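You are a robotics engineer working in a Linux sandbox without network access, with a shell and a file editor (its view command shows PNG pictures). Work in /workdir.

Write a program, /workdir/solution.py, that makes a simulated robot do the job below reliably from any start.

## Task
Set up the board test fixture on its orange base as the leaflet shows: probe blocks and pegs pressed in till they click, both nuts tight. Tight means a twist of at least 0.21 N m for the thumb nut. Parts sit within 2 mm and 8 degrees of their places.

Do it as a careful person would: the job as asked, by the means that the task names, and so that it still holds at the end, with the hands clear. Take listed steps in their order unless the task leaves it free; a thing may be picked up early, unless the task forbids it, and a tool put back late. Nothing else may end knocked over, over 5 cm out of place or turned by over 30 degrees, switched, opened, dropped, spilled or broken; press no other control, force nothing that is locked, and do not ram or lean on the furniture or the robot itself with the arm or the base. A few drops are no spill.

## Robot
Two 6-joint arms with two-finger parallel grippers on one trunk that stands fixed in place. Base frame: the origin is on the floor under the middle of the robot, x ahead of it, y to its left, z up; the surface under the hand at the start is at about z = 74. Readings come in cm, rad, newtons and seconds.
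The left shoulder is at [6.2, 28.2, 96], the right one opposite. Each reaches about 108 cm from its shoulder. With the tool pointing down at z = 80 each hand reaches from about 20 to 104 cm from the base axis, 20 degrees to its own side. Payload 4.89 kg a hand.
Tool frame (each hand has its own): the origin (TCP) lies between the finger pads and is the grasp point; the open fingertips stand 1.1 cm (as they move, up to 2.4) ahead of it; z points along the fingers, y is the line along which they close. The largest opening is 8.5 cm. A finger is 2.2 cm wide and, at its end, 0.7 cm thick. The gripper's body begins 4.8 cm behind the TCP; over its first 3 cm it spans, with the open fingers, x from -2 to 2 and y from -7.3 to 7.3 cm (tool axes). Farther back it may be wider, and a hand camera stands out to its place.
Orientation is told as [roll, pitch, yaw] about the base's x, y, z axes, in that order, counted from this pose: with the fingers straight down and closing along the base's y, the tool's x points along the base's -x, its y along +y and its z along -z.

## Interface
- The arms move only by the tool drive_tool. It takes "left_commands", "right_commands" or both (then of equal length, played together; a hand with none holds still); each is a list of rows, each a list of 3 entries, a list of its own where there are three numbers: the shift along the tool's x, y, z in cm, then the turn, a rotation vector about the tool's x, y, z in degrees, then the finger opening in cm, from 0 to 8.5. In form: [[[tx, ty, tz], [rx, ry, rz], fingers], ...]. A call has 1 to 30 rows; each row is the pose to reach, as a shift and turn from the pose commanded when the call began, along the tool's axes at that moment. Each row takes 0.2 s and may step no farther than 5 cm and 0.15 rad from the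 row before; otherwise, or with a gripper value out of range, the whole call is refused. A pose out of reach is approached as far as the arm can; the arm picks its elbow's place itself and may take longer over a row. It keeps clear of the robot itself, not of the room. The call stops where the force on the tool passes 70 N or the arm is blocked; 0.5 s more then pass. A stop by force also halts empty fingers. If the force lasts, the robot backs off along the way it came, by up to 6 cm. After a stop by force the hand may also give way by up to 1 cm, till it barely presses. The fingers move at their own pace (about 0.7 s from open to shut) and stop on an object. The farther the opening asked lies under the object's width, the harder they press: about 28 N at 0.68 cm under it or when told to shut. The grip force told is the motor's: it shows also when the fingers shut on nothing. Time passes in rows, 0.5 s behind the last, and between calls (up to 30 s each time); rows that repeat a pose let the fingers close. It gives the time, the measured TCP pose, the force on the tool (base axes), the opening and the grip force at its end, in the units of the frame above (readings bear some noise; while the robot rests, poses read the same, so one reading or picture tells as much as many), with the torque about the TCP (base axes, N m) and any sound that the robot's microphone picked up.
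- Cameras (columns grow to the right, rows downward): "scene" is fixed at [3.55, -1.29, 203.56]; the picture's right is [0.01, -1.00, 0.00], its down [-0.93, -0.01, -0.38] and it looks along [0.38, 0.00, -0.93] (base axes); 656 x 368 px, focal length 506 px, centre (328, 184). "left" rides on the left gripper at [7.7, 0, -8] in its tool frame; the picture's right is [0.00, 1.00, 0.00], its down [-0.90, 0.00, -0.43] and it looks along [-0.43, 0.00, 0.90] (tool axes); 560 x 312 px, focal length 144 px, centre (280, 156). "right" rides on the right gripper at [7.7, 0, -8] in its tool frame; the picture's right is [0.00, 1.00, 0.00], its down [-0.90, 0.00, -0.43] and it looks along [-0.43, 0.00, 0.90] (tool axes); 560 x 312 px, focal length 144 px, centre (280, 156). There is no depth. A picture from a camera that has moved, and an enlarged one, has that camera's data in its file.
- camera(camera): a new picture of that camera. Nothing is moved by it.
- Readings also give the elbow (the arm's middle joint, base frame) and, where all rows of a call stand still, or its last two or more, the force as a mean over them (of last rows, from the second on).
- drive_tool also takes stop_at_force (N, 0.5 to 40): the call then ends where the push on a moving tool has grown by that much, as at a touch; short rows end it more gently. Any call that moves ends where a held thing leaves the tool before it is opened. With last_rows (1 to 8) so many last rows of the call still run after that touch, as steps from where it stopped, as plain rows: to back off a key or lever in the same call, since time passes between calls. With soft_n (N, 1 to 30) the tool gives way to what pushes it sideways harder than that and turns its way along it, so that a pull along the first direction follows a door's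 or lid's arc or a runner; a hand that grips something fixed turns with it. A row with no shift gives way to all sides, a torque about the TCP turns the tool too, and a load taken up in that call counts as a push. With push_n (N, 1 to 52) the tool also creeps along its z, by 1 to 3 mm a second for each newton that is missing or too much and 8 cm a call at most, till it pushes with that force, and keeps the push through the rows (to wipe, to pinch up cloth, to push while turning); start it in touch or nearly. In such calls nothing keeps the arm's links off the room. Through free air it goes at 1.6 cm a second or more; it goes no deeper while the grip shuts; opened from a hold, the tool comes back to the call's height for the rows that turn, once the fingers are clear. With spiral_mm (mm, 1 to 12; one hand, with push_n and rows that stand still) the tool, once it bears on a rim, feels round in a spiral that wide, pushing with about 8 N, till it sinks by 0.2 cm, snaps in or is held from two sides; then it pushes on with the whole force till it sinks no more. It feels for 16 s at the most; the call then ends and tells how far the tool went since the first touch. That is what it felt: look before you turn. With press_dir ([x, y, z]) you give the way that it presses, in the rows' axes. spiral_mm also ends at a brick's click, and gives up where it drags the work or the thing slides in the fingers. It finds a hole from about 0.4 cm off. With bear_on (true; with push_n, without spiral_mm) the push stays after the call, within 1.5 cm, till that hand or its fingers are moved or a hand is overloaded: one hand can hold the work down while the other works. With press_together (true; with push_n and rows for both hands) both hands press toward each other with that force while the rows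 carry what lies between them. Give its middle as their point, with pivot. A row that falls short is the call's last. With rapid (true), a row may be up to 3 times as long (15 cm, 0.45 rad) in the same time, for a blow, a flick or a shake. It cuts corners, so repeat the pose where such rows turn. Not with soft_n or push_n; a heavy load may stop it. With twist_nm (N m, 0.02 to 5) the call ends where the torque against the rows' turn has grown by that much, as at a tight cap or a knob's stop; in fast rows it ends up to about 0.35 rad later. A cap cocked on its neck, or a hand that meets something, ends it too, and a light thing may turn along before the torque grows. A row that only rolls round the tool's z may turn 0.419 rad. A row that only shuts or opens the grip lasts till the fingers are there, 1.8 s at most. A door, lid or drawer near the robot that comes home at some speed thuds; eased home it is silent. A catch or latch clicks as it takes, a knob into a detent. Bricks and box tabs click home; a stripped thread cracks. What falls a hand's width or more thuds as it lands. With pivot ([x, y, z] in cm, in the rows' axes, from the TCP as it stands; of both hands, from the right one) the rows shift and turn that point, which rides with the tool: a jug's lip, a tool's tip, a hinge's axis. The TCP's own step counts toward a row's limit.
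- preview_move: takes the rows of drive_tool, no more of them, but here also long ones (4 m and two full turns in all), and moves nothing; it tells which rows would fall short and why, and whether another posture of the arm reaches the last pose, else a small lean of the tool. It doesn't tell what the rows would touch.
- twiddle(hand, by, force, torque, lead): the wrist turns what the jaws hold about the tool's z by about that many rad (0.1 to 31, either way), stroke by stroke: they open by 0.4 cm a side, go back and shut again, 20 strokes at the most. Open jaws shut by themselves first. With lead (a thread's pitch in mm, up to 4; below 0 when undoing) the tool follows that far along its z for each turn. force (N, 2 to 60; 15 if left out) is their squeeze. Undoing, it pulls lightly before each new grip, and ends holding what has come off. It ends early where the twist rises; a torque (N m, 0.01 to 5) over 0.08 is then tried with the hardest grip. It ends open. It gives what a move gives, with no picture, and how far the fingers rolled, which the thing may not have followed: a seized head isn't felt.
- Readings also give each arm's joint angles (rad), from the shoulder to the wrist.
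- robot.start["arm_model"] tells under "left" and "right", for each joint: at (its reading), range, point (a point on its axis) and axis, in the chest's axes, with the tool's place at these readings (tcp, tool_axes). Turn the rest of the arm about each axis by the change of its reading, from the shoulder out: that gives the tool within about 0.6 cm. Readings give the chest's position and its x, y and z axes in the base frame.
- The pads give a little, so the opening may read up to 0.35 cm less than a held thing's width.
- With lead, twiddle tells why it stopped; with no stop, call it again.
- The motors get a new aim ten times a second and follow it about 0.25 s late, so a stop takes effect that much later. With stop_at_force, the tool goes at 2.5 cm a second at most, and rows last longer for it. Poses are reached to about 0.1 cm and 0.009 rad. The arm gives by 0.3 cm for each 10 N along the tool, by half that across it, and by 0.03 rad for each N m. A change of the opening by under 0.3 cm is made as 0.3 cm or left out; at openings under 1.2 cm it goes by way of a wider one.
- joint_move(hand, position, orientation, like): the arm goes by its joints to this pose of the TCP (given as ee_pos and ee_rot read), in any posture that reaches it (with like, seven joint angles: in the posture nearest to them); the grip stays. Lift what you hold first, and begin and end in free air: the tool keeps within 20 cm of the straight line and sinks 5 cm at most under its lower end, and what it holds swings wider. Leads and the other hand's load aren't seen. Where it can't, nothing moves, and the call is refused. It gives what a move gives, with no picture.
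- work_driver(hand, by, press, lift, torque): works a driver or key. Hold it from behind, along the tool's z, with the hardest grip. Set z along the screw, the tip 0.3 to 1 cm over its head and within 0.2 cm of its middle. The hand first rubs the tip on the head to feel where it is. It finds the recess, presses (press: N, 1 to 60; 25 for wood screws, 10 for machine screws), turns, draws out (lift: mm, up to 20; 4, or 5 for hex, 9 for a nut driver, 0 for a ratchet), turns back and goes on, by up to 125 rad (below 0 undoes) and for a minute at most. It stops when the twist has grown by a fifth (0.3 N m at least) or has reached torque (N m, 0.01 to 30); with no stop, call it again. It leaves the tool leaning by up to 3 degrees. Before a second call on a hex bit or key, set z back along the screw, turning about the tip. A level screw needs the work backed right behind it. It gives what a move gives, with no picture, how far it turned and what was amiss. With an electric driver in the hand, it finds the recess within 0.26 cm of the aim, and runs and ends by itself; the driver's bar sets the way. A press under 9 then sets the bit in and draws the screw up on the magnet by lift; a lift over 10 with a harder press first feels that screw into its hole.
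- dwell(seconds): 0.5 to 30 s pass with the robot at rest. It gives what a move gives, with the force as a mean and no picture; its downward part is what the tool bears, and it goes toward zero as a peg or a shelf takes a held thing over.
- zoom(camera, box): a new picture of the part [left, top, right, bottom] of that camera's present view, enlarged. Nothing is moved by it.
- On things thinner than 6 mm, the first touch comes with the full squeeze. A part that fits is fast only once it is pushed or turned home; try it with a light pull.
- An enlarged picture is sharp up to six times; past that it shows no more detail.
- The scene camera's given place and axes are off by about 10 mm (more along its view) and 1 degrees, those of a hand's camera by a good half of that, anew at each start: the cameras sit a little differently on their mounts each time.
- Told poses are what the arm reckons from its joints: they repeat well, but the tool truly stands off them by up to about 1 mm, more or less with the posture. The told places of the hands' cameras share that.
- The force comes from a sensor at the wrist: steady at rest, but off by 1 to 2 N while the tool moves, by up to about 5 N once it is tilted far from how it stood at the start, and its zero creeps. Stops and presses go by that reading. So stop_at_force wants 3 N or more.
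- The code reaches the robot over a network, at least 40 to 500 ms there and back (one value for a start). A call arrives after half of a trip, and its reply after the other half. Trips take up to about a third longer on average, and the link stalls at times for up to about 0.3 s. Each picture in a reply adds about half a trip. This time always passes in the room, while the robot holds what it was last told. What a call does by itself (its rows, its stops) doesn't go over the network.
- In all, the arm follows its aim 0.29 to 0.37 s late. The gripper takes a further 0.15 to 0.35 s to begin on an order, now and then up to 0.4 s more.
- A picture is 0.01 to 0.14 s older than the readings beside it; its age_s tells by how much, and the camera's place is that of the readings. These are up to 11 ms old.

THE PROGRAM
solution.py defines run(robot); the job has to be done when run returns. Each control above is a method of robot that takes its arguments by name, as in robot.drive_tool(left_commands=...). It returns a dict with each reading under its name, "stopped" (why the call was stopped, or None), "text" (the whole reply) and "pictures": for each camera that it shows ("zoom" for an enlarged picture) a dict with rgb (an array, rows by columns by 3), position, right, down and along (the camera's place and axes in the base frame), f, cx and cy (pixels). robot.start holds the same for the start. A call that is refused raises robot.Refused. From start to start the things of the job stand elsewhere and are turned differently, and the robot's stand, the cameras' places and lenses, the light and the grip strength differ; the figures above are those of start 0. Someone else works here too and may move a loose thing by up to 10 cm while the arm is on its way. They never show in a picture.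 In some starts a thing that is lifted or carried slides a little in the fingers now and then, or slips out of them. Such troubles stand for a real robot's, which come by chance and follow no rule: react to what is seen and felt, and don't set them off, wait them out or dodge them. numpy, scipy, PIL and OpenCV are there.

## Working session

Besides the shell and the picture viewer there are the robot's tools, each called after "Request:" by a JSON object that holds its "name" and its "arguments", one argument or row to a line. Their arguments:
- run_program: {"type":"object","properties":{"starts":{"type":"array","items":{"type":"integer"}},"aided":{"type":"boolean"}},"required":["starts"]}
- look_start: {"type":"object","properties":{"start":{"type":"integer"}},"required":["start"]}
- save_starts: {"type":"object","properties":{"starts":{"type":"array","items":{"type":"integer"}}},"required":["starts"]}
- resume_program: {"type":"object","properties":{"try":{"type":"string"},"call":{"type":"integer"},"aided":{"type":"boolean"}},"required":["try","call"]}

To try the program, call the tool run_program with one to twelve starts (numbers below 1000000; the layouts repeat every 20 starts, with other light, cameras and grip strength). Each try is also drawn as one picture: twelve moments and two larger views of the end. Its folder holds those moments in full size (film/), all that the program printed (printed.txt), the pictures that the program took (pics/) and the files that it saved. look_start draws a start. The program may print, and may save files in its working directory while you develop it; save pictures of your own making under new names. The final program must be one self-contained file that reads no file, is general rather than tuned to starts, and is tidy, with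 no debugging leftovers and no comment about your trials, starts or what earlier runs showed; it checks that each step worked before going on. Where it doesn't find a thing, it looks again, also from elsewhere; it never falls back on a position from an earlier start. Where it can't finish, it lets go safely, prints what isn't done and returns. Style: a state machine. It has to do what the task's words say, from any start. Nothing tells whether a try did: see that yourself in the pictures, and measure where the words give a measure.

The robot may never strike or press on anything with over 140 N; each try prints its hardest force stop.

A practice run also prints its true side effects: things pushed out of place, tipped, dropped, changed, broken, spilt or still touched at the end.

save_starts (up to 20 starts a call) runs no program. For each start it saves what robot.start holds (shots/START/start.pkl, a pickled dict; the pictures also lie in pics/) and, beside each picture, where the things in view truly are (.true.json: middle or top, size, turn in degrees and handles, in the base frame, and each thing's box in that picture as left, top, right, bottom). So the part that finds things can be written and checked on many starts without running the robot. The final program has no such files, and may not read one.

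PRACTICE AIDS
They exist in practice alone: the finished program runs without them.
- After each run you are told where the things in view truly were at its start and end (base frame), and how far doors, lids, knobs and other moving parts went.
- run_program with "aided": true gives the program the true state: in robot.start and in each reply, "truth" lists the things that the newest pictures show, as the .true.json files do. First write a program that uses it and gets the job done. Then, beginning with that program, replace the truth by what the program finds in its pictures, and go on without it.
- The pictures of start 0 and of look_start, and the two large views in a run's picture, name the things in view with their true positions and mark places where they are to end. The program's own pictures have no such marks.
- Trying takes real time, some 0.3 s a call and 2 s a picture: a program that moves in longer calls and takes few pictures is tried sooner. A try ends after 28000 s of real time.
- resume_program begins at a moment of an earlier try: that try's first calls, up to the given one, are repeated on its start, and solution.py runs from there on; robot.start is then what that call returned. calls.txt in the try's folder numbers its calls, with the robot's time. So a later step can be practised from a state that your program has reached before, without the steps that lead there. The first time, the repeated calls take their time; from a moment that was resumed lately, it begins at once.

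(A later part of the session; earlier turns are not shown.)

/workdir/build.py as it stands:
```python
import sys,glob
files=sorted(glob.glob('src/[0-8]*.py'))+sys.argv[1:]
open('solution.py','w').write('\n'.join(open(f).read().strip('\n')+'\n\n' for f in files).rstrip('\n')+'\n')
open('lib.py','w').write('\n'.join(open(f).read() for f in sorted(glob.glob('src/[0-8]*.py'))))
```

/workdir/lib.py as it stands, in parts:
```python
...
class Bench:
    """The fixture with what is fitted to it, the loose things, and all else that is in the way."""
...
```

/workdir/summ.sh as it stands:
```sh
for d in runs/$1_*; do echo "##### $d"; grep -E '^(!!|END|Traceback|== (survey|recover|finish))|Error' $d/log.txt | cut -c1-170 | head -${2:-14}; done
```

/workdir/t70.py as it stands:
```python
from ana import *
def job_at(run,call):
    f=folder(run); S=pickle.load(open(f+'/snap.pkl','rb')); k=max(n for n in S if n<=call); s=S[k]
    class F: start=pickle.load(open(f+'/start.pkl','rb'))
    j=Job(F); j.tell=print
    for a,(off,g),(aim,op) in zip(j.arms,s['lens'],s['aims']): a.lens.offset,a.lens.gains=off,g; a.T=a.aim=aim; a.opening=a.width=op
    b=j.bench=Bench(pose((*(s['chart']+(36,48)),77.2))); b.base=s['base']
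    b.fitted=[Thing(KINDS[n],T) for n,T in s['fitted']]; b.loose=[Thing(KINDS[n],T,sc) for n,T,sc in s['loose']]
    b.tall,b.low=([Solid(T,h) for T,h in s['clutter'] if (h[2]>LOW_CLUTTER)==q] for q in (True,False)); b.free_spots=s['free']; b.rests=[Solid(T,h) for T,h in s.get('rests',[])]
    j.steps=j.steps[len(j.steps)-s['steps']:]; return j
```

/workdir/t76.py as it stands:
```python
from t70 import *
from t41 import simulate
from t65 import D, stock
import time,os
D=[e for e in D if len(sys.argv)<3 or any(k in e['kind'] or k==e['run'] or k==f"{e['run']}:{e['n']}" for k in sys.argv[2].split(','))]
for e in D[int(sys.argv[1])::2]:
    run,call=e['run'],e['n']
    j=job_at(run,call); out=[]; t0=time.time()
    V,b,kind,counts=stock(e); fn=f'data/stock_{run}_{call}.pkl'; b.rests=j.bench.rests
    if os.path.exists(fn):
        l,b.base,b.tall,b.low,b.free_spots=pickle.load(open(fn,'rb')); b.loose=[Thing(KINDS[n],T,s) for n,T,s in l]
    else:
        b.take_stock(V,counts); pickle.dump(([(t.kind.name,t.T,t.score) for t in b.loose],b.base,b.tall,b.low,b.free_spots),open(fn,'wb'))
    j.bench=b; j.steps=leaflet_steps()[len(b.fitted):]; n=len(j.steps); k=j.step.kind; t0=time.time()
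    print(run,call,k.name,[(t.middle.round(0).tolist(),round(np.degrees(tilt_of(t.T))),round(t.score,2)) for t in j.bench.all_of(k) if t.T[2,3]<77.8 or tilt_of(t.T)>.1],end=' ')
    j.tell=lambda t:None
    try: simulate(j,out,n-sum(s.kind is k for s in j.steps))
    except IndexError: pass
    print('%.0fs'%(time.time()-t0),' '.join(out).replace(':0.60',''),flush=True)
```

```bash
cd /workdir; sleep 5; pgrep -af t76; cat /tmp/a.txt /tmp/b.txt
```

```text
23_40 119 blue block [([65.0, -3.0, 78.0], 66, 0.48)] 3s (bold) blue block:FAIL
23_41 140 blue block [([45.0, 16.0, 75.0], 90, 0.69)] 0s bluL45>relay
23_41 301 post [([60.0, 4.0, 75.0], 90, 0.55), ([47.0, -32.0, 75.0], 90, 0.39)] 4s posL90>relay posL30 posR90:0.24>relay posR45
23_43 58 red block [([54.0, 9.0, 76.0], 0, 0.71)] 0s 
23_43 204 green block [([56.0, 6.0, 75.0], 90, 0.66)] 0s greR60>relay
23_43 580 nut [] 0s nutR0:0.24
23_44 219 post [] 2s 
23_44 336 post [([72.0, 3.0, 78.0], 90, 0.53), ([53.0, 9.0, 77.0], 90, 0.39)] 3s posL180/4.4:0.15>relay posL45:0.59 posR30:0.12
23_45 257 red block [([44.0, 11.0, 75.0], 90, 0.77)] 3s redR45>relay
23_45 468 blue block [([58.0, 12.0, 75.0], 90, 0.64)] 2s (bold) bluL203/3.3:0.54>relay bluL60>relay
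23_46 59 red block [([65.0, -13.0, 78.0], 90, 0.63)] 2s redR90:0.12>relay redR30>relay
23_46 337 blue block [([54.0, -1.0, 78.0], 90, 0.75)] 2s bluL180/3.3>relay bluL45>relay
23_46 462 post [([59.0, -15.0, 75.0], 90, 0.67), ([75.0, -0.0, 78.0], 90, 0.52)] 15s posL90>relay posL45:0.59>relay posL45:0.12>relay (bold) (bold) (bold) post:FAIL
23_49 188 post [([59.0, 5.0, 78.0], 90, 0.53)] 2s posL60:0.12>relay
23_41 79 yellow block [] 0s 
23_41 242 post [([65.0, 6.0, 78.0], 90, 0.61)] 3s posR90:0.12>relay posR30
23_41 383 post [([70.0, 17.0, 75.0], 90, 0.71), ([56.0, -8.0, 77.0], 90, 0.39)] 6s posR60:0.12>relay posR45 (bold) posL90:-0.04>relay posL45
23_43 143 blue block [([56.0, 6.0, 76.0], 0, 0.66)] 0s 
23_43 472 nut [([38.0, -33.0, 75.0], 0, 0.85)] 1s (bold) nutR0:-0.03
23_44 118 green block [([71.0, 18.0, 79.0], 90, 0.64)] 0s greL45:0.06>relay
23_44 275 post [([72.0, 4.0, 78.0], 90, 0.73)] 3s posL90:0.12>relay posR30
23_45 58 red block [([60.0, 6.0, 78.0], 90, 0.67)] 3s redR45:0.12>relay redR30:0.56>relay
23_45 312 yellow block [] 0s (bold) yellow block:FAIL
23_45 541 post [([60.0, 1.0, 78.0], 90, 0.68), ([76.0, 2.0, 75.0], 90, 0.6)] 19s posL90:0.12>relay posR45>relay posL90>relay posL45>relay (bold) (bold) (bold) post:FAIL
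23_46 171 yellow block [] 0s (bold) yellow block:FAIL
23_46 398 green block [] 0s (bold) green block:FAIL
23_49 79 yellow block [] 0s yelL0:0.13
23_49 270 post [([59.0, 5.0, 78.0], 90, 0.57)] 0s posL60:0.11
23_54 59 red block [([59.0, -8.0, 78.0], 90, 0.62)] 2s redR90:0.12>relay redR45>relay
```

```bash
cd /workdir; rm -f hook.py STOP RESUME; cp -r src src_bak7; python build.py dev.py
```

```text
(no output)
```

Request:
{"name": "run_program", "arguments": {
  "starts": [60,64,66,71,74,77,79,61,63,67,72,75],
  "aided": true
}}

```text
start 60: the program ran to its end; ended at 1247 s after 481 calls; force stops 0; side effects: none; picture: runs/024_start60/film.png
truly, at the start (base frame, cm): fixture base middle [63.7, -2.0, 79.6], turned -90.0 degrees; support post middle [53.8, 20.5, 79.0], turned -90.0 degrees; support post middle [58.4, 20.5, 79.0], turned -90.0 degrees; support post middle [63.0, 20.5, 79.0], turned -90.0 degrees; support post middle [67.6, 20.5, 79.0], turned -90.0 degrees; main board middle [69.5, -24.6, 76.4], turned 158.0 degrees; pressure bridge middle [44.9, -2.3, 76.3], turned -87.0 degrees; spacer sleeve middle [77.4, -6.2, 76.6], turned -59.0 degrees; spacer sleeve middle [43.4, -24.1, 76.6], turned 101.0 degrees; blue probe block middle [53.8, 16.0, 78.7], turned -90.0 degrees; red probe block middle [58.4, 16.0, 78.7], turned -90.0 degrees; green probe block middle [63.0, 16.0, 78.7], turned -90.0 degrees; yellow probe block middle [67.6, 16.0, 78.7], turned -90.0 degrees; pressure peg middle [53.5, 9.5, 74.6], turned 61.0 degrees; pressure peg middle [47.1, 16.4, 74.6], turned 114.0 degrees; pressure peg middle [75.2, 20.0, 74.6], turned -150.0 degrees
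truly, at the end (base frame, cm): fixture base middle [63.6, -2.0, 79.6], turned -90.0 degrees; support post middle [65.7, -8.0, 78.2], turned -90.0 degrees; support post middle [65.7, 4.0, 78.2], turned -90.0 degrees; support post middle [61.5, 4.0, 78.2], turned -90.0 degrees; support post middle [61.5, -8.0, 78.2], turned -91.0 degrees; main board middle [63.6, -1.9, 80.3], turned -90.0 degrees; pressure bridge middle [63.6, -2.0, 82.9], turned -90.0 degrees; spacer sleeve middle [63.6, 7.2, 79.8], turned -62.0 degrees; spacer sleeve middle [63.6, -11.2, 79.8], turned 95.0 degrees; blue probe block middle [64.4, -3.1, 77.9], turned -90.0 degrees; red probe block middle [64.4, 1.3, 77.9], turned -90.0 degrees; green probe block middle [62.8, -5.3, 77.9], turned -90.0 degrees; yellow probe block middle [62.8, -0.9, 77.9], turned -90.0 degrees; pressure peg middle [62.0, 2.0, 82.3], turned 80.0 degrees; pressure peg middle [62.0, -6.0, 82.3], turned 79.0 degrees; pressure peg middle [65.2, -6.0, 82.3], turned -169.0 degrees

start 64: the program ran to its end; ended at 1065 s after 470 calls; force stops 0; side effects: none; picture: runs/024_start64/film.png
truly, at the start (base frame, cm): fixture base middle [68.7, -2.0, 79.6], turned -90.0 degrees; support post middle [65.5, 22.2, 79.0], turned -106.0 degrees; support post middle [69.9, 21.0, 79.0], turned -106.0 degrees; support post middle [74.3, 19.7, 79.0], turned -106.0 degrees; support post middle [78.7, 18.4, 79.0], turned -106.0 degrees; main board middle [74.0, -22.9, 76.5], turned 166.0 degrees; pressure bridge middle [53.5, -0.9, 76.3], turned -96.0 degrees; spacer sleeve middle [49.1, -25.5, 74.9], turned -89.0 degrees; spacer sleeve middle [46.2, -23.4, 76.6], turned 12.0 degrees; blue probe block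 middle [64.2, 17.9, 78.7], turned -106.0 degrees; red probe block middle [68.7, 16.6, 78.7], turned -106.0 degrees; green probe block middle [73.1, 15.4, 78.7], turned -106.0 degrees; yellow probe block middle [77.5, 14.1, 78.7], turned -106.0 degrees; pressure peg middle [46.2, -5.5, 74.6], turned -113.0 degrees; pressure peg middle [52.4, 27.6, 74.6], turned 34.0 degrees; pressure peg middle [79.0, -2.5, 74.6], turned 37.0 degrees
truly, at the end (base frame, cm): fixture base middle [68.6, -2.0, 79.6], turned -90.0 degrees; support post middle [70.7, -8.0, 78.2], turned -102.0 degrees; support post middle [70.7, 4.0, 78.2], turned -120.0 degrees; support post middle [66.5, 4.0, 78.2], turned -105.0 degrees; support post middle [66.5, -8.0, 78.2], turned -105.0 degrees; main board middle [68.6, -2.0, 80.4], turned -90.0 degrees; pressure bridge middle [68.6, -2.0, 82.9], turned -90.0 degrees; spacer sleeve middle [68.6, -11.2, 79.8], turned -150.0 degrees; spacer sleeve middle [68.6, 7.2, 79.8], turned 6.0 degrees; blue probe block middle [69.4, -3.1, 77.9], turned -90.0 degrees; red probe block middle [69.4, 1.3, 77.9], turned -90.0 degrees; green probe block middle [67.8, -5.3, 78.0], turned -90.0 degrees; yellow probe block middle [67.8, -0.9, 77.9], turned -90.0 degrees; pressure peg middle [67.0, 2.0, 82.3], turned -108.0 degrees; pressure peg middle [70.2, 2.0, 82.3], turned 57.0 degrees; pressure peg middle [70.2, -6.0, 82.3], turned 51.0 degrees

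start 66: the program ran to its end; ended at 1236 s after 469 calls; force stops 0; side effects: none; picture: runs/024_start66/film.png
truly, at the start (base frame, cm): fixture base middle [68.7, -7.0, 79.6], turned -90.0 degrees; support post middle [58.8, 15.5, 79.0], turned -90.0 degrees; support post middle [63.4, 15.5, 79.0], turned -90.0 degrees; support post middle [68.0, 15.5, 79.0], turned -90.0 degrees; support post middle [72.6, 15.5, 79.0], turned -90.0 degrees; main board middle [75.9, -24.5, 76.4], turned 13.0 degrees; pressure bridge middle [54.7, -5.6, 76.3], turned -90.0 degrees; spacer sleeve middle [54.4, -28.9, 77.4], turned 176.0 degrees; spacer sleeve middle [60.5, -38.1, 76.6], turned -177.0 degrees; blue probe block middle [58.8, 11.0, 78.7], turned -90.0 degrees; red probe block middle [63.4, 11.0, 78.7], turned -90.0 degrees; green probe block middle [68.0, 11.0, 78.7], turned -90.0 degrees; yellow probe block middle [72.6, 11.0, 78.7], turned -90.0 degrees; pressure peg middle [54.9, 24.8, 74.6], turned -18.0 degrees; pressure peg middle [81.0, -7.3, 74.6], turned -108.0 degrees; pressure peg middle [47.9, 5.7, 74.6], turned -118.0 degrees
truly, at the end (base frame, cm): fixture base middle [68.7, -7.0, 79.6], turned -90.0 degrees; support post middle [70.8, -13.0, 78.2], turned -91.0 degrees; support post middle [70.7, -1.0, 78.2], turned -91.0 degrees; support post middle [66.6, -1.0, 78.2], turned -90.0 degrees; support post middle [66.5, -13.0, 78.2], turned -90.0 degrees; main board middle [68.7, -7.0, 80.3], turned -90.0 degrees; pressure bridge middle [68.6, -7.0, 82.9], turned -90.0 degrees; spacer sleeve middle [68.7, 2.2, 79.8], turned 177.0 degrees; spacer sleeve middle [68.7, -16.2, 79.8], turned 175.0 degrees; blue probe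 block middle [69.5, -8.1, 77.9], turned -90.0 degrees; red probe block middle [69.5, -3.7, 77.9], turned -90.0 degrees; green probe block middle [67.9, -10.3, 77.9], turned -90.0 degrees; yellow probe block middle [67.9, -5.9, 77.9], turned -90.0 degrees; pressure peg middle [67.0, -11.0, 82.3], turned 42.0 degrees; pressure peg middle [70.2, -3.0, 82.3], turned 169.0 degrees; pressure peg middle [67.0, -3.0, 82.3], turned -124.0 degrees

start 71: the program ran to its end; ended at 1332 s after 541 calls; force stops 0; side effects: none; picture: runs/024_start71/film.png
truly, at the start (base frame, cm): fixture base middle [53.7, 8.0, 79.6], turned -90.0 degrees; support post middle [43.8, 30.5, 79.0], turned -90.0 degrees; support post middle [48.4, 30.5, 79.0], turned -90.0 degrees; support post middle [53.0, 30.5, 79.0], turned -90.0 degrees; support post middle [57.6, 30.5, 79.0], turned -90.0 degrees; main board middle [57.9, -17.5, 76.1], turned -101.0 degrees; pressure bridge middle [36.3, 3.9, 76.3], turned -94.0 degrees; spacer sleeve middle [33.7, -22.9, 76.6], turned 72.0 degrees; spacer sleeve middle [33.9, -13.6, 76.6], turned -10.0 degrees; blue probe block middle [43.8, 26.0, 78.7], turned -90.0 degrees; red probe block middle [48.4, 26.0, 78.7], turned -90.0 degrees; green probe block middle [53.0, 26.0, 78.7], turned -90.0 degrees; yellow probe block middle [57.6, 26.0, 78.7], turned -90.0 degrees; pressure peg middle [39.6, 40.9, 74.6], turned 165.0 degrees; pressure peg middle [65.9, 32.5, 74.6], turned 109.0 degrees; pressure peg middle [64.9, 14.8, 74.6], turned -19.0 degrees
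truly, at the end (base frame, cm): fixture base middle [53.6, 8.0, 79.6], turned -90.0 degrees; support post middle [55.7, 2.0, 78.2], turned -90.0 degrees; support post middle [55.8, 14.0, 78.2], turned -91.0 degrees; support post middle [51.6, 14.0, 78.2], turned -89.0 degrees; support post middle [51.5, 2.0, 78.2], turned -90.0 degrees; main board middle [53.7, 7.9, 80.3], turned -90.0 degrees; pressure bridge middle [53.6, 8.0, 82.9], turned -90.0 degrees; spacer sleeve middle [53.7, -1.3, 79.8], turned 71.0 degrees; spacer sleeve middle [53.7, 17.2, 79.8], turned -14.0 degrees; blue probe block middle [54.4, 6.9, 77.9], turned -90.0 degrees; red probe block middle [54.5, 11.3, 77.9], turned -90.0 degrees; green probe block middle [52.8, 4.7, 77.9], turned -90.0 degrees; yellow probe block middle [52.9, 9.1, 77.9], turned -90.0 degrees; pressure peg middle [55.2, 4.0, 82.3], turned -175.0 degrees; pressure peg middle [52.0, 12.0, 82.3], turned 109.0 degrees; pressure peg middle [55.2, 12.0, 82.3], turned -12.0 degrees

start 74: the program ran to its end; ended at 1148 s after 462 calls; force stops 0; side effects: none; picture: runs/024_start74/film.png
truly, at the start (base frame, cm): fixture base middle [63.7, -2.0, 79.6], turned -90.0 degrees; support post middle [48.6, 19.8, 79.0], turned -84.0 degrees; support post middle [53.2, 20.2, 79.0], turned -84.0 degrees; support post middle [57.8, 20.7, 79.0], turned -84.0 degrees; support post middle [62.3, 21.1, 79.0], turned -84.0 degrees; main board middle [71.1, -23.2, 76.0], turned 4.0 degrees; pressure bridge middle [51.0, -2.7, 76.3], turned -78.0 degrees; spacer sleeve middle [54.3, -16.6, 76.6], turned -11.0 degrees; spacer sleeve middle [41.9, 3.0, 76.6], turned -145.0 degrees; blue probe block middle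 [49.0, 15.3, 78.7], turned -84.0 degrees; red probe block middle [53.6, 15.7, 78.7], turned -84.0 degrees; green probe block middle [58.2, 16.2, 78.7], turned -84.0 degrees; yellow probe block middle [62.8, 16.6, 78.7], turned -84.0 degrees; pressure peg middle [71.8, 17.8, 74.6], turned -170.0 degrees; pressure peg middle [69.7, 24.1, 74.6], turned 164.0 degrees; pressure peg middle [42.9, -1.1, 74.6], turned -12.0 degrees
truly, at the end (base frame, cm): fixture base middle [63.6, -2.0, 79.6], turned -90.0 degrees; support post middle [65.7, -8.0, 78.2], turned -89.0 degrees; support post middle [61.5, -8.0, 78.2], turned -90.0 degrees; support post middle [65.7, 4.0, 78.2], turned -90.0 degrees; support post middle [61.5, 4.0, 78.2], turned -75.0 degrees; main board middle [63.6, -2.1, 80.3], turned -90.0 degrees; pressure bridge middle [63.6, -1.9, 82.9], turned -90.0 degrees; spacer sleeve middle [63.6, 7.2, 79.8], turned -6.0 degrees; spacer sleeve middle [63.6, -11.2, 79.8], turned -152.0 degrees; blue probe block middle [64.4, -3.1, 77.9], turned -90.0 degrees; red probe block middle [64.4, 1.3, 77.9], turned -90.0 degrees; green probe block middle [62.8, -5.3, 77.9], turned -90.0 degrees; yellow probe block middle [62.8, -0.9, 77.9], turned -90.0 degrees; pressure peg middle [65.2, -6.0, 82.3], turned 167.0 degrees; pressure peg middle [62.0, -6.0, 82.3], turned 154.0 degrees; pressure peg middle [65.2, 2.1, 82.3], turned -20.0 degrees

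start 77: the program ran to its end; ended at 1360 s after 608 calls; force stops 0; side effects: none; picture: runs/024_start77/film.png
truly, at the start (base frame, cm): fixture base middle [56.6, 6.4, 79.6], turned -45.0 degrees; support post middle [41.6, 28.8, 79.0], turned -92.0 degrees; support post middle [46.2, 28.6, 79.0], turned -92.0 degrees; support post middle [50.8, 28.5, 79.0], turned -92.0 degrees; support post middle [55.4, 28.3, 79.0], turned -92.0 degrees; main board middle [55.1, -18.4, 76.5], turned -78.0 degrees; pressure bridge middle [36.6, 5.5, 76.3], turned -74.0 degrees; spacer sleeve middle [67.3, -11.3, 76.6], turned -67.0 degrees; spacer sleeve middle [62.2, -9.2, 76.6], turned -109.0 degrees; blue probe block middle [41.4, 24.3, 78.7], turned -92.0 degrees; red probe block middle [46.0, 24.1, 78.7], turned -92.0 degrees; green probe block middle [50.6, 24.0, 78.7], turned -92.0 degrees; yellow probe block middle [55.2, 23.8, 78.7], turned -92.0 degrees; pressure peg middle [63.7, 30.4, 74.6], turned 111.0 degrees; pressure peg middle [32.4, 30.6, 74.6], turned 67.0 degrees; pressure peg middle [35.0, 42.2, 74.6], turned 152.0 degrees
truly, at the end (base frame, cm): fixture base middle [56.6, 6.4, 79.6], turned -45.0 degrees; support post middle [62.3, 3.6, 78.2], turned -89.0 degrees; support post middle [59.4, 0.7, 78.2], turned -90.0 degrees; support post middle [53.8, 12.1, 78.2], turned -105.0 degrees; support post middle [50.8, 9.1, 78.2], turned -90.0 degrees; main board middle [56.6, 6.3, 80.3], turned -45.0 degrees; pressure bridge middle [56.6, 6.3, 82.9], turned -45.0 degrees; spacer sleeve middle [63.1, -0.1, 79.8], turned -73.0 degrees; spacer sleeve middle [50.1, 12.8, 79.8], turned -117.0 degrees; blue probe block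 middle [57.9, 6.1, 77.9], turned -45.0 degrees; red probe block middle [54.8, 9.3, 77.9], turned -45.0 degrees; green probe block middle [58.4, 3.5, 77.9], turned -45.0 degrees; yellow probe block middle [55.2, 6.6, 77.9], turned -45.0 degrees; pressure peg middle [54.9, 10.3, 82.3], turned 41.0 degrees; pressure peg middle [32.4, 30.6, 74.6], turned 67.0 degrees; pressure peg middle [52.6, 8.0, 82.3], turned 161.0 degrees
Not done: the peg at [ 4.  -1.6] on the base.
Not done: the peg at [4.  1.6] on the base.

start 79: the program ran to its end; ended at 970 s after 498 calls; force stops 0; side effects: none; picture: runs/024_start79/film.png
truly, at the start (base frame, cm): fixture base middle [65.9, -5.8, 79.6], turned 0.0 degrees; support post middle [53.8, 20.5, 79.0], turned -90.0 degrees; support post middle [58.4, 20.5, 79.0], turned -90.0 degrees; support post middle [63.0, 20.5, 79.0], turned -90.0 degrees; support post middle [67.6, 20.5, 79.0], turned -90.0 degrees; main board middle [66.3, -27.6, 76.5], turned -89.0 degrees; pressure bridge middle [47.4, -0.7, 76.3], turned -106.0 degrees; spacer sleeve middle [62.1, -31.7, 76.1], turned 92.0 degrees; spacer sleeve middle [48.1, -16.8, 76.6], turned 119.0 degrees; blue probe block middle [53.8, 16.0, 78.7], turned -90.0 degrees; red probe block middle [58.4, 16.0, 78.7], turned -90.0 degrees; green probe block middle [63.0, 16.0, 78.7], turned -90.0 degrees; yellow probe block middle [67.6, 16.0, 78.7], turned -90.0 degrees; pressure peg middle [58.5, 7.9, 74.6], turned 19.0 degrees; pressure peg middle [72.8, 15.2, 74.6], turned 76.0 degrees; pressure peg middle [45.7, 17.8, 74.6], turned 133.0 degrees
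truly, at the end (base frame, cm): fixture base middle [65.9, -5.8, 79.6], turned 0.0 degrees; support post middle [71.9, -3.7, 78.2], turned -90.0 degrees; support post middle [59.9, -3.7, 78.2], turned -102.0 degrees; support post middle [71.9, -7.9, 78.2], turned -90.0 degrees; support post middle [59.9, -7.9, 78.2], turned -88.0 degrees; main board middle [65.9, -5.9, 80.3], turned 0.0 degrees; pressure bridge middle [47.4, -0.7, 76.3], turned -106.0 degrees; spacer sleeve middle [61.1, -34.5, 74.9], turned -139.0 degrees; spacer sleeve middle [48.1, -16.8, 76.6], turned 119.0 degrees; blue probe block middle [67.0, -5.0, 77.9], turned -179.0 degrees; red probe block middle [62.6, -5.0, 77.9], turned -180.0 degrees; green probe block middle [69.2, -6.6, 77.9], turned -180.0 degrees; yellow probe block middle [64.8, -6.6, 77.9], turned -180.0 degrees; pressure peg middle [58.5, 7.9, 74.6], turned 19.0 degrees; pressure peg middle [72.8, 15.2, 74.6], turned 76.0 degrees; pressure peg middle [45.7, 17.8, 74.6], turned 133.0 degrees
Not done: the sleeve at [-9.2  0. ] on the base.
Not done: the sleeve at [9.2 0. ] on the base.
Not done: the bridge at [0. 0.] on the base.
Not done: the nut at [-9.2  0. ] on the base.
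Not done: the nut at [9.2 0. ] on the base.
Not done: the peg at [-4.  -1.6] on the base.
Not done: the peg at [-4.   1.6] on the base.
Not done: the peg at [ 4.  -1.6] on the base.
Not done: the peg at [4.  1.6] on the base.

start 61: the program ran to its end; ended at 1285 s after 483 calls; force stops 0; side effects: none; picture: runs/024_start61/film.png
truly, at the start (base frame, cm): fixture base middle [68.7, 3.0, 79.6], turned -90.0 degrees; support post middle [57.9, 25.7, 79.0], turned -88.0 degrees; support post middle [62.5, 25.9, 79.0], turned -88.0 degrees; support post middle [67.1, 26.0, 79.0], turned -88.0 degrees; support post middle [71.7, 26.2, 79.0], turned -88.0 degrees; main board middle [54.9, -31.4, 74.7], turned -177.0 degrees; pressure bridge middle [54.7, 2.0, 76.3], turned -91.0 degrees; spacer sleeve middle [79.9, -4.7, 76.6], turned 9.0 degrees; spacer sleeve middle [47.4, -8.4, 76.6], turned -162.0 degrees; blue probe block middle [58.1, 21.2, 78.7], turned -88.0 degrees; red probe block middle [62.7, 21.4, 78.7], turned -88.0 degrees; green probe block middle [67.3, 21.5, 78.7], turned -88.0 degrees; yellow probe block middle [71.9, 21.7, 78.7], turned -88.0 degrees; pressure peg middle [56.1, 15.4, 74.6], turned -172.0 degrees; pressure peg middle [65.8, 16.5, 74.6], turned -21.0 degrees; pressure peg middle [79.2, 11.3, 74.6], turned -115.0 degrees
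truly, at the end (base frame, cm): fixture base middle [68.7, 3.0, 79.6], turned -90.0 degrees; support post middle [70.8, -3.0, 78.2], turned -90.0 degrees; support post middle [70.8, 9.0, 78.2], turned -90.0 degrees; support post middle [66.6, 9.0, 78.2], turned -75.0 degrees; support post middle [66.6, -3.0, 78.2], turned -90.0 degrees; main board middle [68.7, 3.0, 80.3], turned -90.0 degrees; pressure bridge middle [68.6, 2.9, 82.9], turned -90.0 degrees; spacer sleeve middle [68.6, 12.2, 79.8], turned 6.0 degrees; spacer sleeve middle [68.7, -6.2, 79.8], turned -157.0 degrees; blue probe block middle [69.4, 1.9, 77.9], turned -90.0 degrees; red probe block middle [69.5, 6.3, 77.9], turned -90.0 degrees; green probe block middle [67.9, -0.3, 77.9], turned -90.0 degrees; yellow probe block middle [67.8, 4.1, 77.9], turned -90.0 degrees; pressure peg middle [70.3, -1.1, 82.3], turned 166.0 degrees; pressure peg middle [67.0, 6.9, 82.3], turned 17.0 degrees; pressure peg middle [67.0, -1.1, 82.3], turned -148.0 degrees

start 63: the program ran to its end; ended at 1296 s after 530 calls; force stops 0; side effects: none; picture: runs/024_start63/film.png
truly, at the start (base frame, cm): fixture base middle [62.1, -6.2, 79.6], turned 178.0 degrees; support post middle [43.7, 22.0, 79.0], turned -100.0 degrees; support post middle [48.3, 21.2, 79.0], turned -100.0 degrees; support post middle [52.8, 20.4, 79.0], turned -100.0 degrees; support post middle [57.3, 19.6, 79.0], turned -100.0 degrees; main board middle [65.0, -33.9, 75.8], turned 145.0 degrees; pressure bridge middle [44.7, -3.7, 76.3], turned -95.0 degrees; spacer sleeve middle [44.0, -28.2, 77.4], turned 13.0 degrees; spacer sleeve middle [38.4, -2.6, 76.6], turned -179.0 degrees; blue probe block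 middle [42.9, 17.6, 78.7], turned -100.0 degrees; red probe block middle [47.5, 16.8, 78.7], turned -100.0 degrees; green probe block middle [52.0, 16.0, 78.7], turned -100.0 degrees; yellow probe block middle [56.5, 15.1, 78.7], turned -100.0 degrees; pressure peg middle [63.6, 35.6, 74.6], turned 168.0 degrees; pressure peg middle [56.3, 4.3, 74.6], turned 121.0 degrees; pressure peg middle [37.0, 5.5, 74.6], turned -155.0 degrees
truly, at the end (base frame, cm): fixture base middle [62.1, -6.2, 79.6], turned 178.0 degrees; support post middle [56.1, -3.9, 78.2], turned -113.0 degrees; support post middle [56.0, -8.1, 78.2], turned -111.0 degrees; support post middle [68.0, -8.5, 78.2], turned -110.0 degrees; support post middle [68.1, -4.3, 78.2], turned -68.0 degrees; main board middle [62.0, -6.2, 80.3], turned 178.0 degrees; pressure bridge middle [62.0, -6.2, 82.9], turned 178.0 degrees; spacer sleeve middle [52.8, -5.9, 79.8], turned 13.0 degrees; spacer sleeve middle [71.2, -6.5, 79.8], turned -179.0 degrees; blue probe block middle [60.9, -7.0, 77.9], turned 177.0 degrees; red probe block middle [65.3, -7.1, 77.9], turned 178.0 degrees; green probe block middle [58.8, -5.3, 77.9], turned 178.0 degrees; yellow probe block middle [63.2, -5.4, 77.9], turned 178.0 degrees; pressure peg middle [58.0, -7.6, 82.3], turned 166.0 degrees; pressure peg middle [58.1, -4.4, 82.3], turned 122.0 degrees; pressure peg middle [66.1, -4.8, 82.3], turned -141.0 degrees

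start 67: the program ran to its end; ended at 1498 s after 613 calls; force stops 0; side effects: none; picture: runs/024_start67/film.png
truly, at the start (base frame, cm): fixture base middle [53.7, 3.0, 79.6], turned -90.0 degrees; support post middle [43.8, 25.5, 79.0], turned -90.0 degrees; support post middle [48.4, 25.5, 79.0], turned -90.0 degrees; support post middle [53.0, 25.5, 79.0], turned -90.0 degrees; support post middle [57.6, 25.5, 79.0], turned -90.0 degrees; main board middle [60.6, -14.4, 76.2], turned -3.0 degrees; pressure bridge middle [36.2, 5.3, 76.3], turned -110.0 degrees; spacer sleeve middle [64.2, 2.5, 76.6], turned 9.0 degrees; spacer sleeve middle [44.1, -10.2, 76.6], turned -47.0 degrees; blue probe block middle [43.8, 21.0, 78.7], turned -90.0 degrees; red probe block middle [48.4, 21.0, 78.7], turned -90.0 degrees; green probe block middle [53.0, 21.0, 78.7], turned -90.0 degrees; yellow probe block middle [57.6, 21.0, 78.7], turned -90.0 degrees; pressure peg middle [54.3, 16.7, 74.6], turned 171.0 degrees; pressure peg middle [34.4, 35.4, 74.6], turned -3.0 degrees; pressure peg middle [45.8, 15.4, 74.6], turned 86.0 degrees
truly, at the end (base frame, cm): fixture base middle [53.6, 3.0, 79.6], turned -90.0 degrees; support post middle [55.7, -3.0, 78.2], turned -91.0 degrees; support post middle [55.7, 9.0, 78.2], turned -91.0 degrees; support post middle [51.5, 9.0, 78.2], turned -75.0 degrees; support post middle [51.5, -3.0, 78.2], turned -90.0 degrees; main board middle [53.6, 3.0, 80.3], turned -90.0 degrees; pressure bridge middle [53.6, 2.9, 82.9], turned -90.0 degrees; spacer sleeve middle [53.6, -6.2, 79.8], turned -17.0 degrees; spacer sleeve middle [53.7, 12.2, 79.8], turned -45.0 degrees; blue probe block middle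 [54.4, 1.9, 77.9], turned -90.0 degrees; red probe block middle [54.4, 6.3, 77.9], turned -90.0 degrees; green probe block middle [52.8, -0.3, 77.9], turned -90.0 degrees; yellow probe block middle [52.8, 4.1, 77.9], turned -90.0 degrees; pressure peg middle [55.2, -1.1, 82.3], turned 174.0 degrees; pressure peg middle [55.2, 6.9, 82.3], turned -10.0 degrees; pressure peg middle [52.0, -1.1, 82.3], turned 64.0 degrees

start 72: the program ran to its end; ended at 1188 s after 503 calls; force stops 0; side effects: none; picture: runs/024_start72/film.png
truly, at the start (base frame, cm): fixture base middle [50.8, 2.7, 79.6], turned -87.0 degrees; support post middle [42.3, 23.0, 79.0], turned -92.0 degrees; support post middle [46.9, 22.9, 79.0], turned -92.0 degrees; support post middle [51.5, 22.7, 79.0], turned -92.0 degrees; support post middle [56.1, 22.5, 79.0], turned -92.0 degrees; main board middle [60.0, -20.6, 76.0], turned -175.0 degrees; pressure bridge middle [39.2, 3.0, 76.3], turned -92.0 degrees; spacer sleeve middle [34.5, -16.0, 76.6], turned -3.0 degrees; spacer sleeve middle [32.2, -24.5, 76.6], turned -164.0 degrees; blue probe block middle [42.1, 18.5, 78.7], turned -92.0 degrees; red probe block middle [46.7, 18.4, 78.7], turned -92.0 degrees; green probe block middle [51.3, 18.2, 78.7], turned -92.0 degrees; yellow probe block middle [55.9, 18.0, 78.7], turned -92.0 degrees; pressure peg middle [43.9, 35.1, 74.6], turned 163.0 degrees; pressure peg middle [31.5, 1.9, 74.6], turned -148.0 degrees; pressure peg middle [75.3, 23.7, 74.6], turned 138.0 degrees
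truly, at the end (base frame, cm): fixture base middle [50.7, 2.7, 79.6], turned -88.0 degrees; support post middle [53.1, -3.2, 78.2], turned -88.0 degrees; support post middle [52.6, 8.8, 78.2], turned -102.0 degrees; support post middle [48.4, 8.6, 78.2], turned -87.0 degrees; support post middle [48.9, -3.4, 78.2], turned -88.0 degrees; main board middle [50.7, 2.7, 80.3], turned -88.0 degrees; pressure bridge middle [50.7, 2.6, 82.9], turned -88.0 degrees; spacer sleeve middle [50.4, 11.9, 79.8], turned -4.0 degrees; spacer sleeve middle [51.1, -6.5, 79.8], turned -158.0 degrees; blue probe block middle [51.6, 1.6, 77.9], turned -87.0 degrees; red probe block middle [51.4, 6.0, 77.9], turned -87.0 degrees; green probe block middle [50.1, -0.6, 77.9], turned -88.0 degrees; yellow probe block middle [49.9, 3.8, 77.9], turned -88.0 degrees; pressure peg middle [52.2, 6.7, 82.3], turned 58.0 degrees; pressure peg middle [49.0, 6.6, 82.3], turned -139.0 degrees; pressure peg middle [52.5, -1.3, 82.3], turned 80.0 degrees

start 75: the program ran to its end; ended at 764 s after 494 calls; force stops 0; side effects: none; picture: runs/024_start75/film.png
truly, at the start (base frame, cm): fixture base middle [66.1, 1.5, 79.6], turned -147.0 degrees; support post middle [52.4, 26.4, 79.0], turned -88.0 degrees; support post middle [57.0, 26.5, 79.0], turned -88.0 degrees; support post middle [61.5, 26.7, 79.0], turned -88.0 degrees; support post middle [66.1, 26.8, 79.0], turned -88.0 degrees; main board middle [72.4, -23.9, 76.2], turned 173.0 degrees; pressure bridge middle [49.2, 3.0, 76.3], turned -92.0 degrees; spacer sleeve middle [72.1, 17.9, 76.6], turned -126.0 degrees; spacer sleeve middle [44.1, -16.6, 76.6], turned 5.0 degrees; blue probe block middle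 [52.5, 21.9, 78.7], turned -88.0 degrees; red probe block middle [57.1, 22.0, 78.7], turned -88.0 degrees; green probe block middle [61.7, 22.2, 78.7], turned -88.0 degrees; yellow probe block middle [66.3, 22.3, 78.7], turned -88.0 degrees; pressure peg middle [40.9, 3.3, 74.5], turned 150.0 degrees; pressure peg middle [75.6, 39.8, 74.6], turned 119.0 degrees; pressure peg middle [42.6, 12.4, 74.6], turned -43.0 degrees
truly, at the end (base frame, cm): fixture base middle [66.1, 1.5, 79.6], turned -147.0 degrees; support post middle [62.2, -3.5, 78.2], turned -87.0 degrees; support post middle [59.9, 0.0, 78.2], turned -87.0 degrees; support post middle [70.0, 6.5, 78.2], turned -87.0 degrees; support post middle [72.3, 3.0, 78.2], turned -103.0 degrees; main board middle [66.1, 1.4, 80.3], turned -147.0 degrees; pressure bridge middle [66.2, 1.6, 84.3], turned -148.0 degrees; spacer sleeve middle [73.8, 6.5, 79.8], turned -114.0 degrees; spacer sleeve middle [58.3, -3.5, 79.8], turned 1.0 degrees; blue probe block middle [65.6, 0.2, 77.9], turned -147.0 degrees; red probe block middle [69.3, 2.6, 77.9], turned -147.0 degrees; green probe block middle [62.9, 0.4, 77.9], turned -147.0 degrees; yellow probe block middle [66.6, 2.8, 77.9], turned -147.0 degrees; pressure peg middle [40.9, 3.3, 74.5], turned 150.0 degrees; pressure peg middle [75.6, 39.8, 74.6], turned 119.0 degrees; pressure peg middle [42.6, 12.4, 74.6], turned -43.0 degrees
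Not done: the bridge at [0. 0.] on the base.
Not done: the nut at [-9.2  0. ] on the base.
Not done: the nut at [9.2 0. ] on the base.
Not done: the peg at [-4.  -1.6] on the base.
Not done: the peg at [-4.   1.6] on the base.
Not done: the peg at [ 4.  -1.6] on the base.
Not done: the peg at [4.  1.6] on the base.
```

```bash
cd /workdir; bash summ.sh 024 22
```

```text
##### runs/024_start60
== survey [red block 0] t=49 cpu=2 call=28
== finish [ 18] t=1238 cpu=56 call=478
END left 0 clock 1246.5
##### runs/024_start61
== survey [red block 0] t=46 cpu=2 call=28
== finish [ 18] t=1278 cpu=55 call=481
END left 0 clock 1284.8
##### runs/024_start63
== survey [red block 0] t=42 cpu=2 call=28
!! No bridge is within reach; looking again.
== survey [bridge 11] t=484 cpu=54 call=279
== finish [ 18] t=1290 cpu=95 call=528
END left 0 clock 1295.8
##### runs/024_start64
== survey [red block 0] t=37 cpu=2 call=28
== finish [ 18] t=1059 cpu=53 call=468
END left 0 clock 1065.0
##### runs/024_start66
== survey [red block 0] t=46 cpu=2 call=28
== finish [ 18] t=1230 cpu=51 call=467
END left 0 clock 1236.1
##### runs/024_start67
== survey [red block 0] t=47 cpu=2 call=28
!! No board is within reach; looking again.
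== survey [board 8] t=374 cpu=47 call=200
!! carry: the right arm was stopped: stopped in row 4 (right hand): the held thing left the tool; the commanded pose is now the measured one
== recover [sleeve 9] t=486 cpu=99 call=256
== survey [sleeve 9] t=491 cpu=99 call=259
!! No peg is within reach; looking again.
== survey [peg 16] t=1243 cpu=168 call=482
!! No peg is within reach; looking again.
== survey [peg 17] t=1359 cpu=184 call=541
== finish [ 18] t=1492 cpu=205 call=611
END left 0 clock 1497.4
##### runs/024_start71
== survey [red block 0] t=46 cpu=2 call=28
!! pick: the fingers missed the nut
== recover [nut 12] t=530 cpu=43 call=303
== survey [nut 12] t=534 cpu=43 call=306
== finish [ 18] t=1327 cpu=92 call=539
END left 0 clock 1331.7
##### runs/024_start72
== survey [red block 0] t=41 cpu=2 call=28
!! No bridge is within reach; looking again.
== survey [bridge 11] t=458 cpu=41 call=274
== finish [ 18] t=1183 cpu=78 call=501
END left 0 clock 1187.5
##### runs/024_start74
== survey [red block 0] t=43 cpu=2 call=28
== finish [ 18] t=1140 cpu=55 call=459
END left 0 clock 1147.8
##### runs/024_start75
== survey [red block 0] t=42 cpu=2 call=28
!! The bridge isn't in its place; looking for it.
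== survey [bridge 11] t=520 cpu=42 call=304
!! The bridge is not where it was seen; looking again.
== survey [bridge 11] t=581 cpu=69 call=334
!! survey: can't multiply sequence by non-int of type 'numpy.bool'
Traceback (most recent call last):
TypeError: can't multiply sequence by non-int of type 'numpy.bool'
== recover [bridge 11] t=604 cpu=75 call=359
== survey [bridge 11] t=615 cpu=75 call=362
!! survey: can't multiply sequence by non-int of type 'numpy.bool'
Traceback (most recent call last):
TypeError: can't multiply sequence by non-int of type 'numpy.bool'
== recover [bridge 11] t=634 cpu=79 call=382
== survey [bridge 11] t=643 cpu=79 call=385
!! survey: can't multiply sequence by non-int of type 'numpy.bool'
Traceback (most recent call last):
TypeError: can't multiply sequence by non-int of type 'numpy.bool'
== recover [bridge 11] t=666 cpu=84 call=410
== survey [bridge 11] t=676 cpu=84 call=413
!! survey: can't multiply sequence by non-int of type 'numpy.bool'
Traceback (most recent call last):
##### runs/024_start77
== survey [red block 0] t=44 cpu=2 call=28
!! locate: there is no place to look from
== recover [peg 16] t=1056 cpu=49 call=413
== survey [peg 16] t=1060 cpu=49 call=416
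!! locate: there is no place to look from
== recover [peg 16] t=1098 cpu=61 call=442
== survey [peg 16] t=1102 cpu=61 call=445
!! locate: there is no place to look from
== recover [peg 16] t=1138 cpu=74 call=471
== survey [peg 16] t=1142 cpu=74 call=474
!! locate: there is no place to look from
== recover [peg 16] t=1177 cpu=84 call=494
== survey [peg 16] t=1181 cpu=84 call=497
!! locate: there is no place to look from
== recover [peg 16] t=1222 cpu=97 call=523
== survey [peg 16] t=1227 cpu=97 call=526
!! locate: there is no place to look from
== recover [peg 16] t=1267 cpu=110 call=552
== survey [peg 16] t=1271 cpu=110 call=555
!! locate: there is no place to look from
== recover [peg 16] t=1306 cpu=121 call=575
== survey [peg 16] t=1312 cpu=121 call=578
##### runs/024_start79
== survey [red block 0] t=50 cpu=2 call=28
!! carry: the left arm was stopped: stopped in row 16 (left hand): the held thing left the tool; the commanded pose is now the measured one
== recover [blue block 2] t=214 cpu=32 call=103
== survey [blue block 2] t=220 cpu=32 call=106
!! carry: the left arm was stopped: stopped in row 8 (left hand): the held thing left the tool; the commanded pose is now the measured one
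== recover [blue block 2] t=308 cpu=72 call=142
== survey [blue block 2] t=314 cpu=72 call=145
!! The sleeve is not where it was seen; looking again.
== survey [sleeve 9] t=661 cpu=111 call=316
!! survey: can't multiply sequence by non-int of type 'numpy.bool'
Traceback (most recent call last):
TypeError: can't multiply sequence by non-int of type 'numpy.bool'
== recover [sleeve 9] t=689 cpu=119 call=335
== survey [sleeve 9] t=704 cpu=119 call=338
!! survey: can't multiply sequence by non-int of type 'numpy.bool'
Traceback (most recent call last):
TypeError: can't multiply sequence by non-int of type 'numpy.bool'
== recover [sleeve 9] t=732 cpu=129 call=363
== survey [sleeve 9] t=748 cpu=129 call=366
!! survey: can't multiply sequence by non-int of type 'numpy.bool'
Traceback (most recent call last):
TypeError: can't multiply sequence by non-int of type 'numpy.bool'
```

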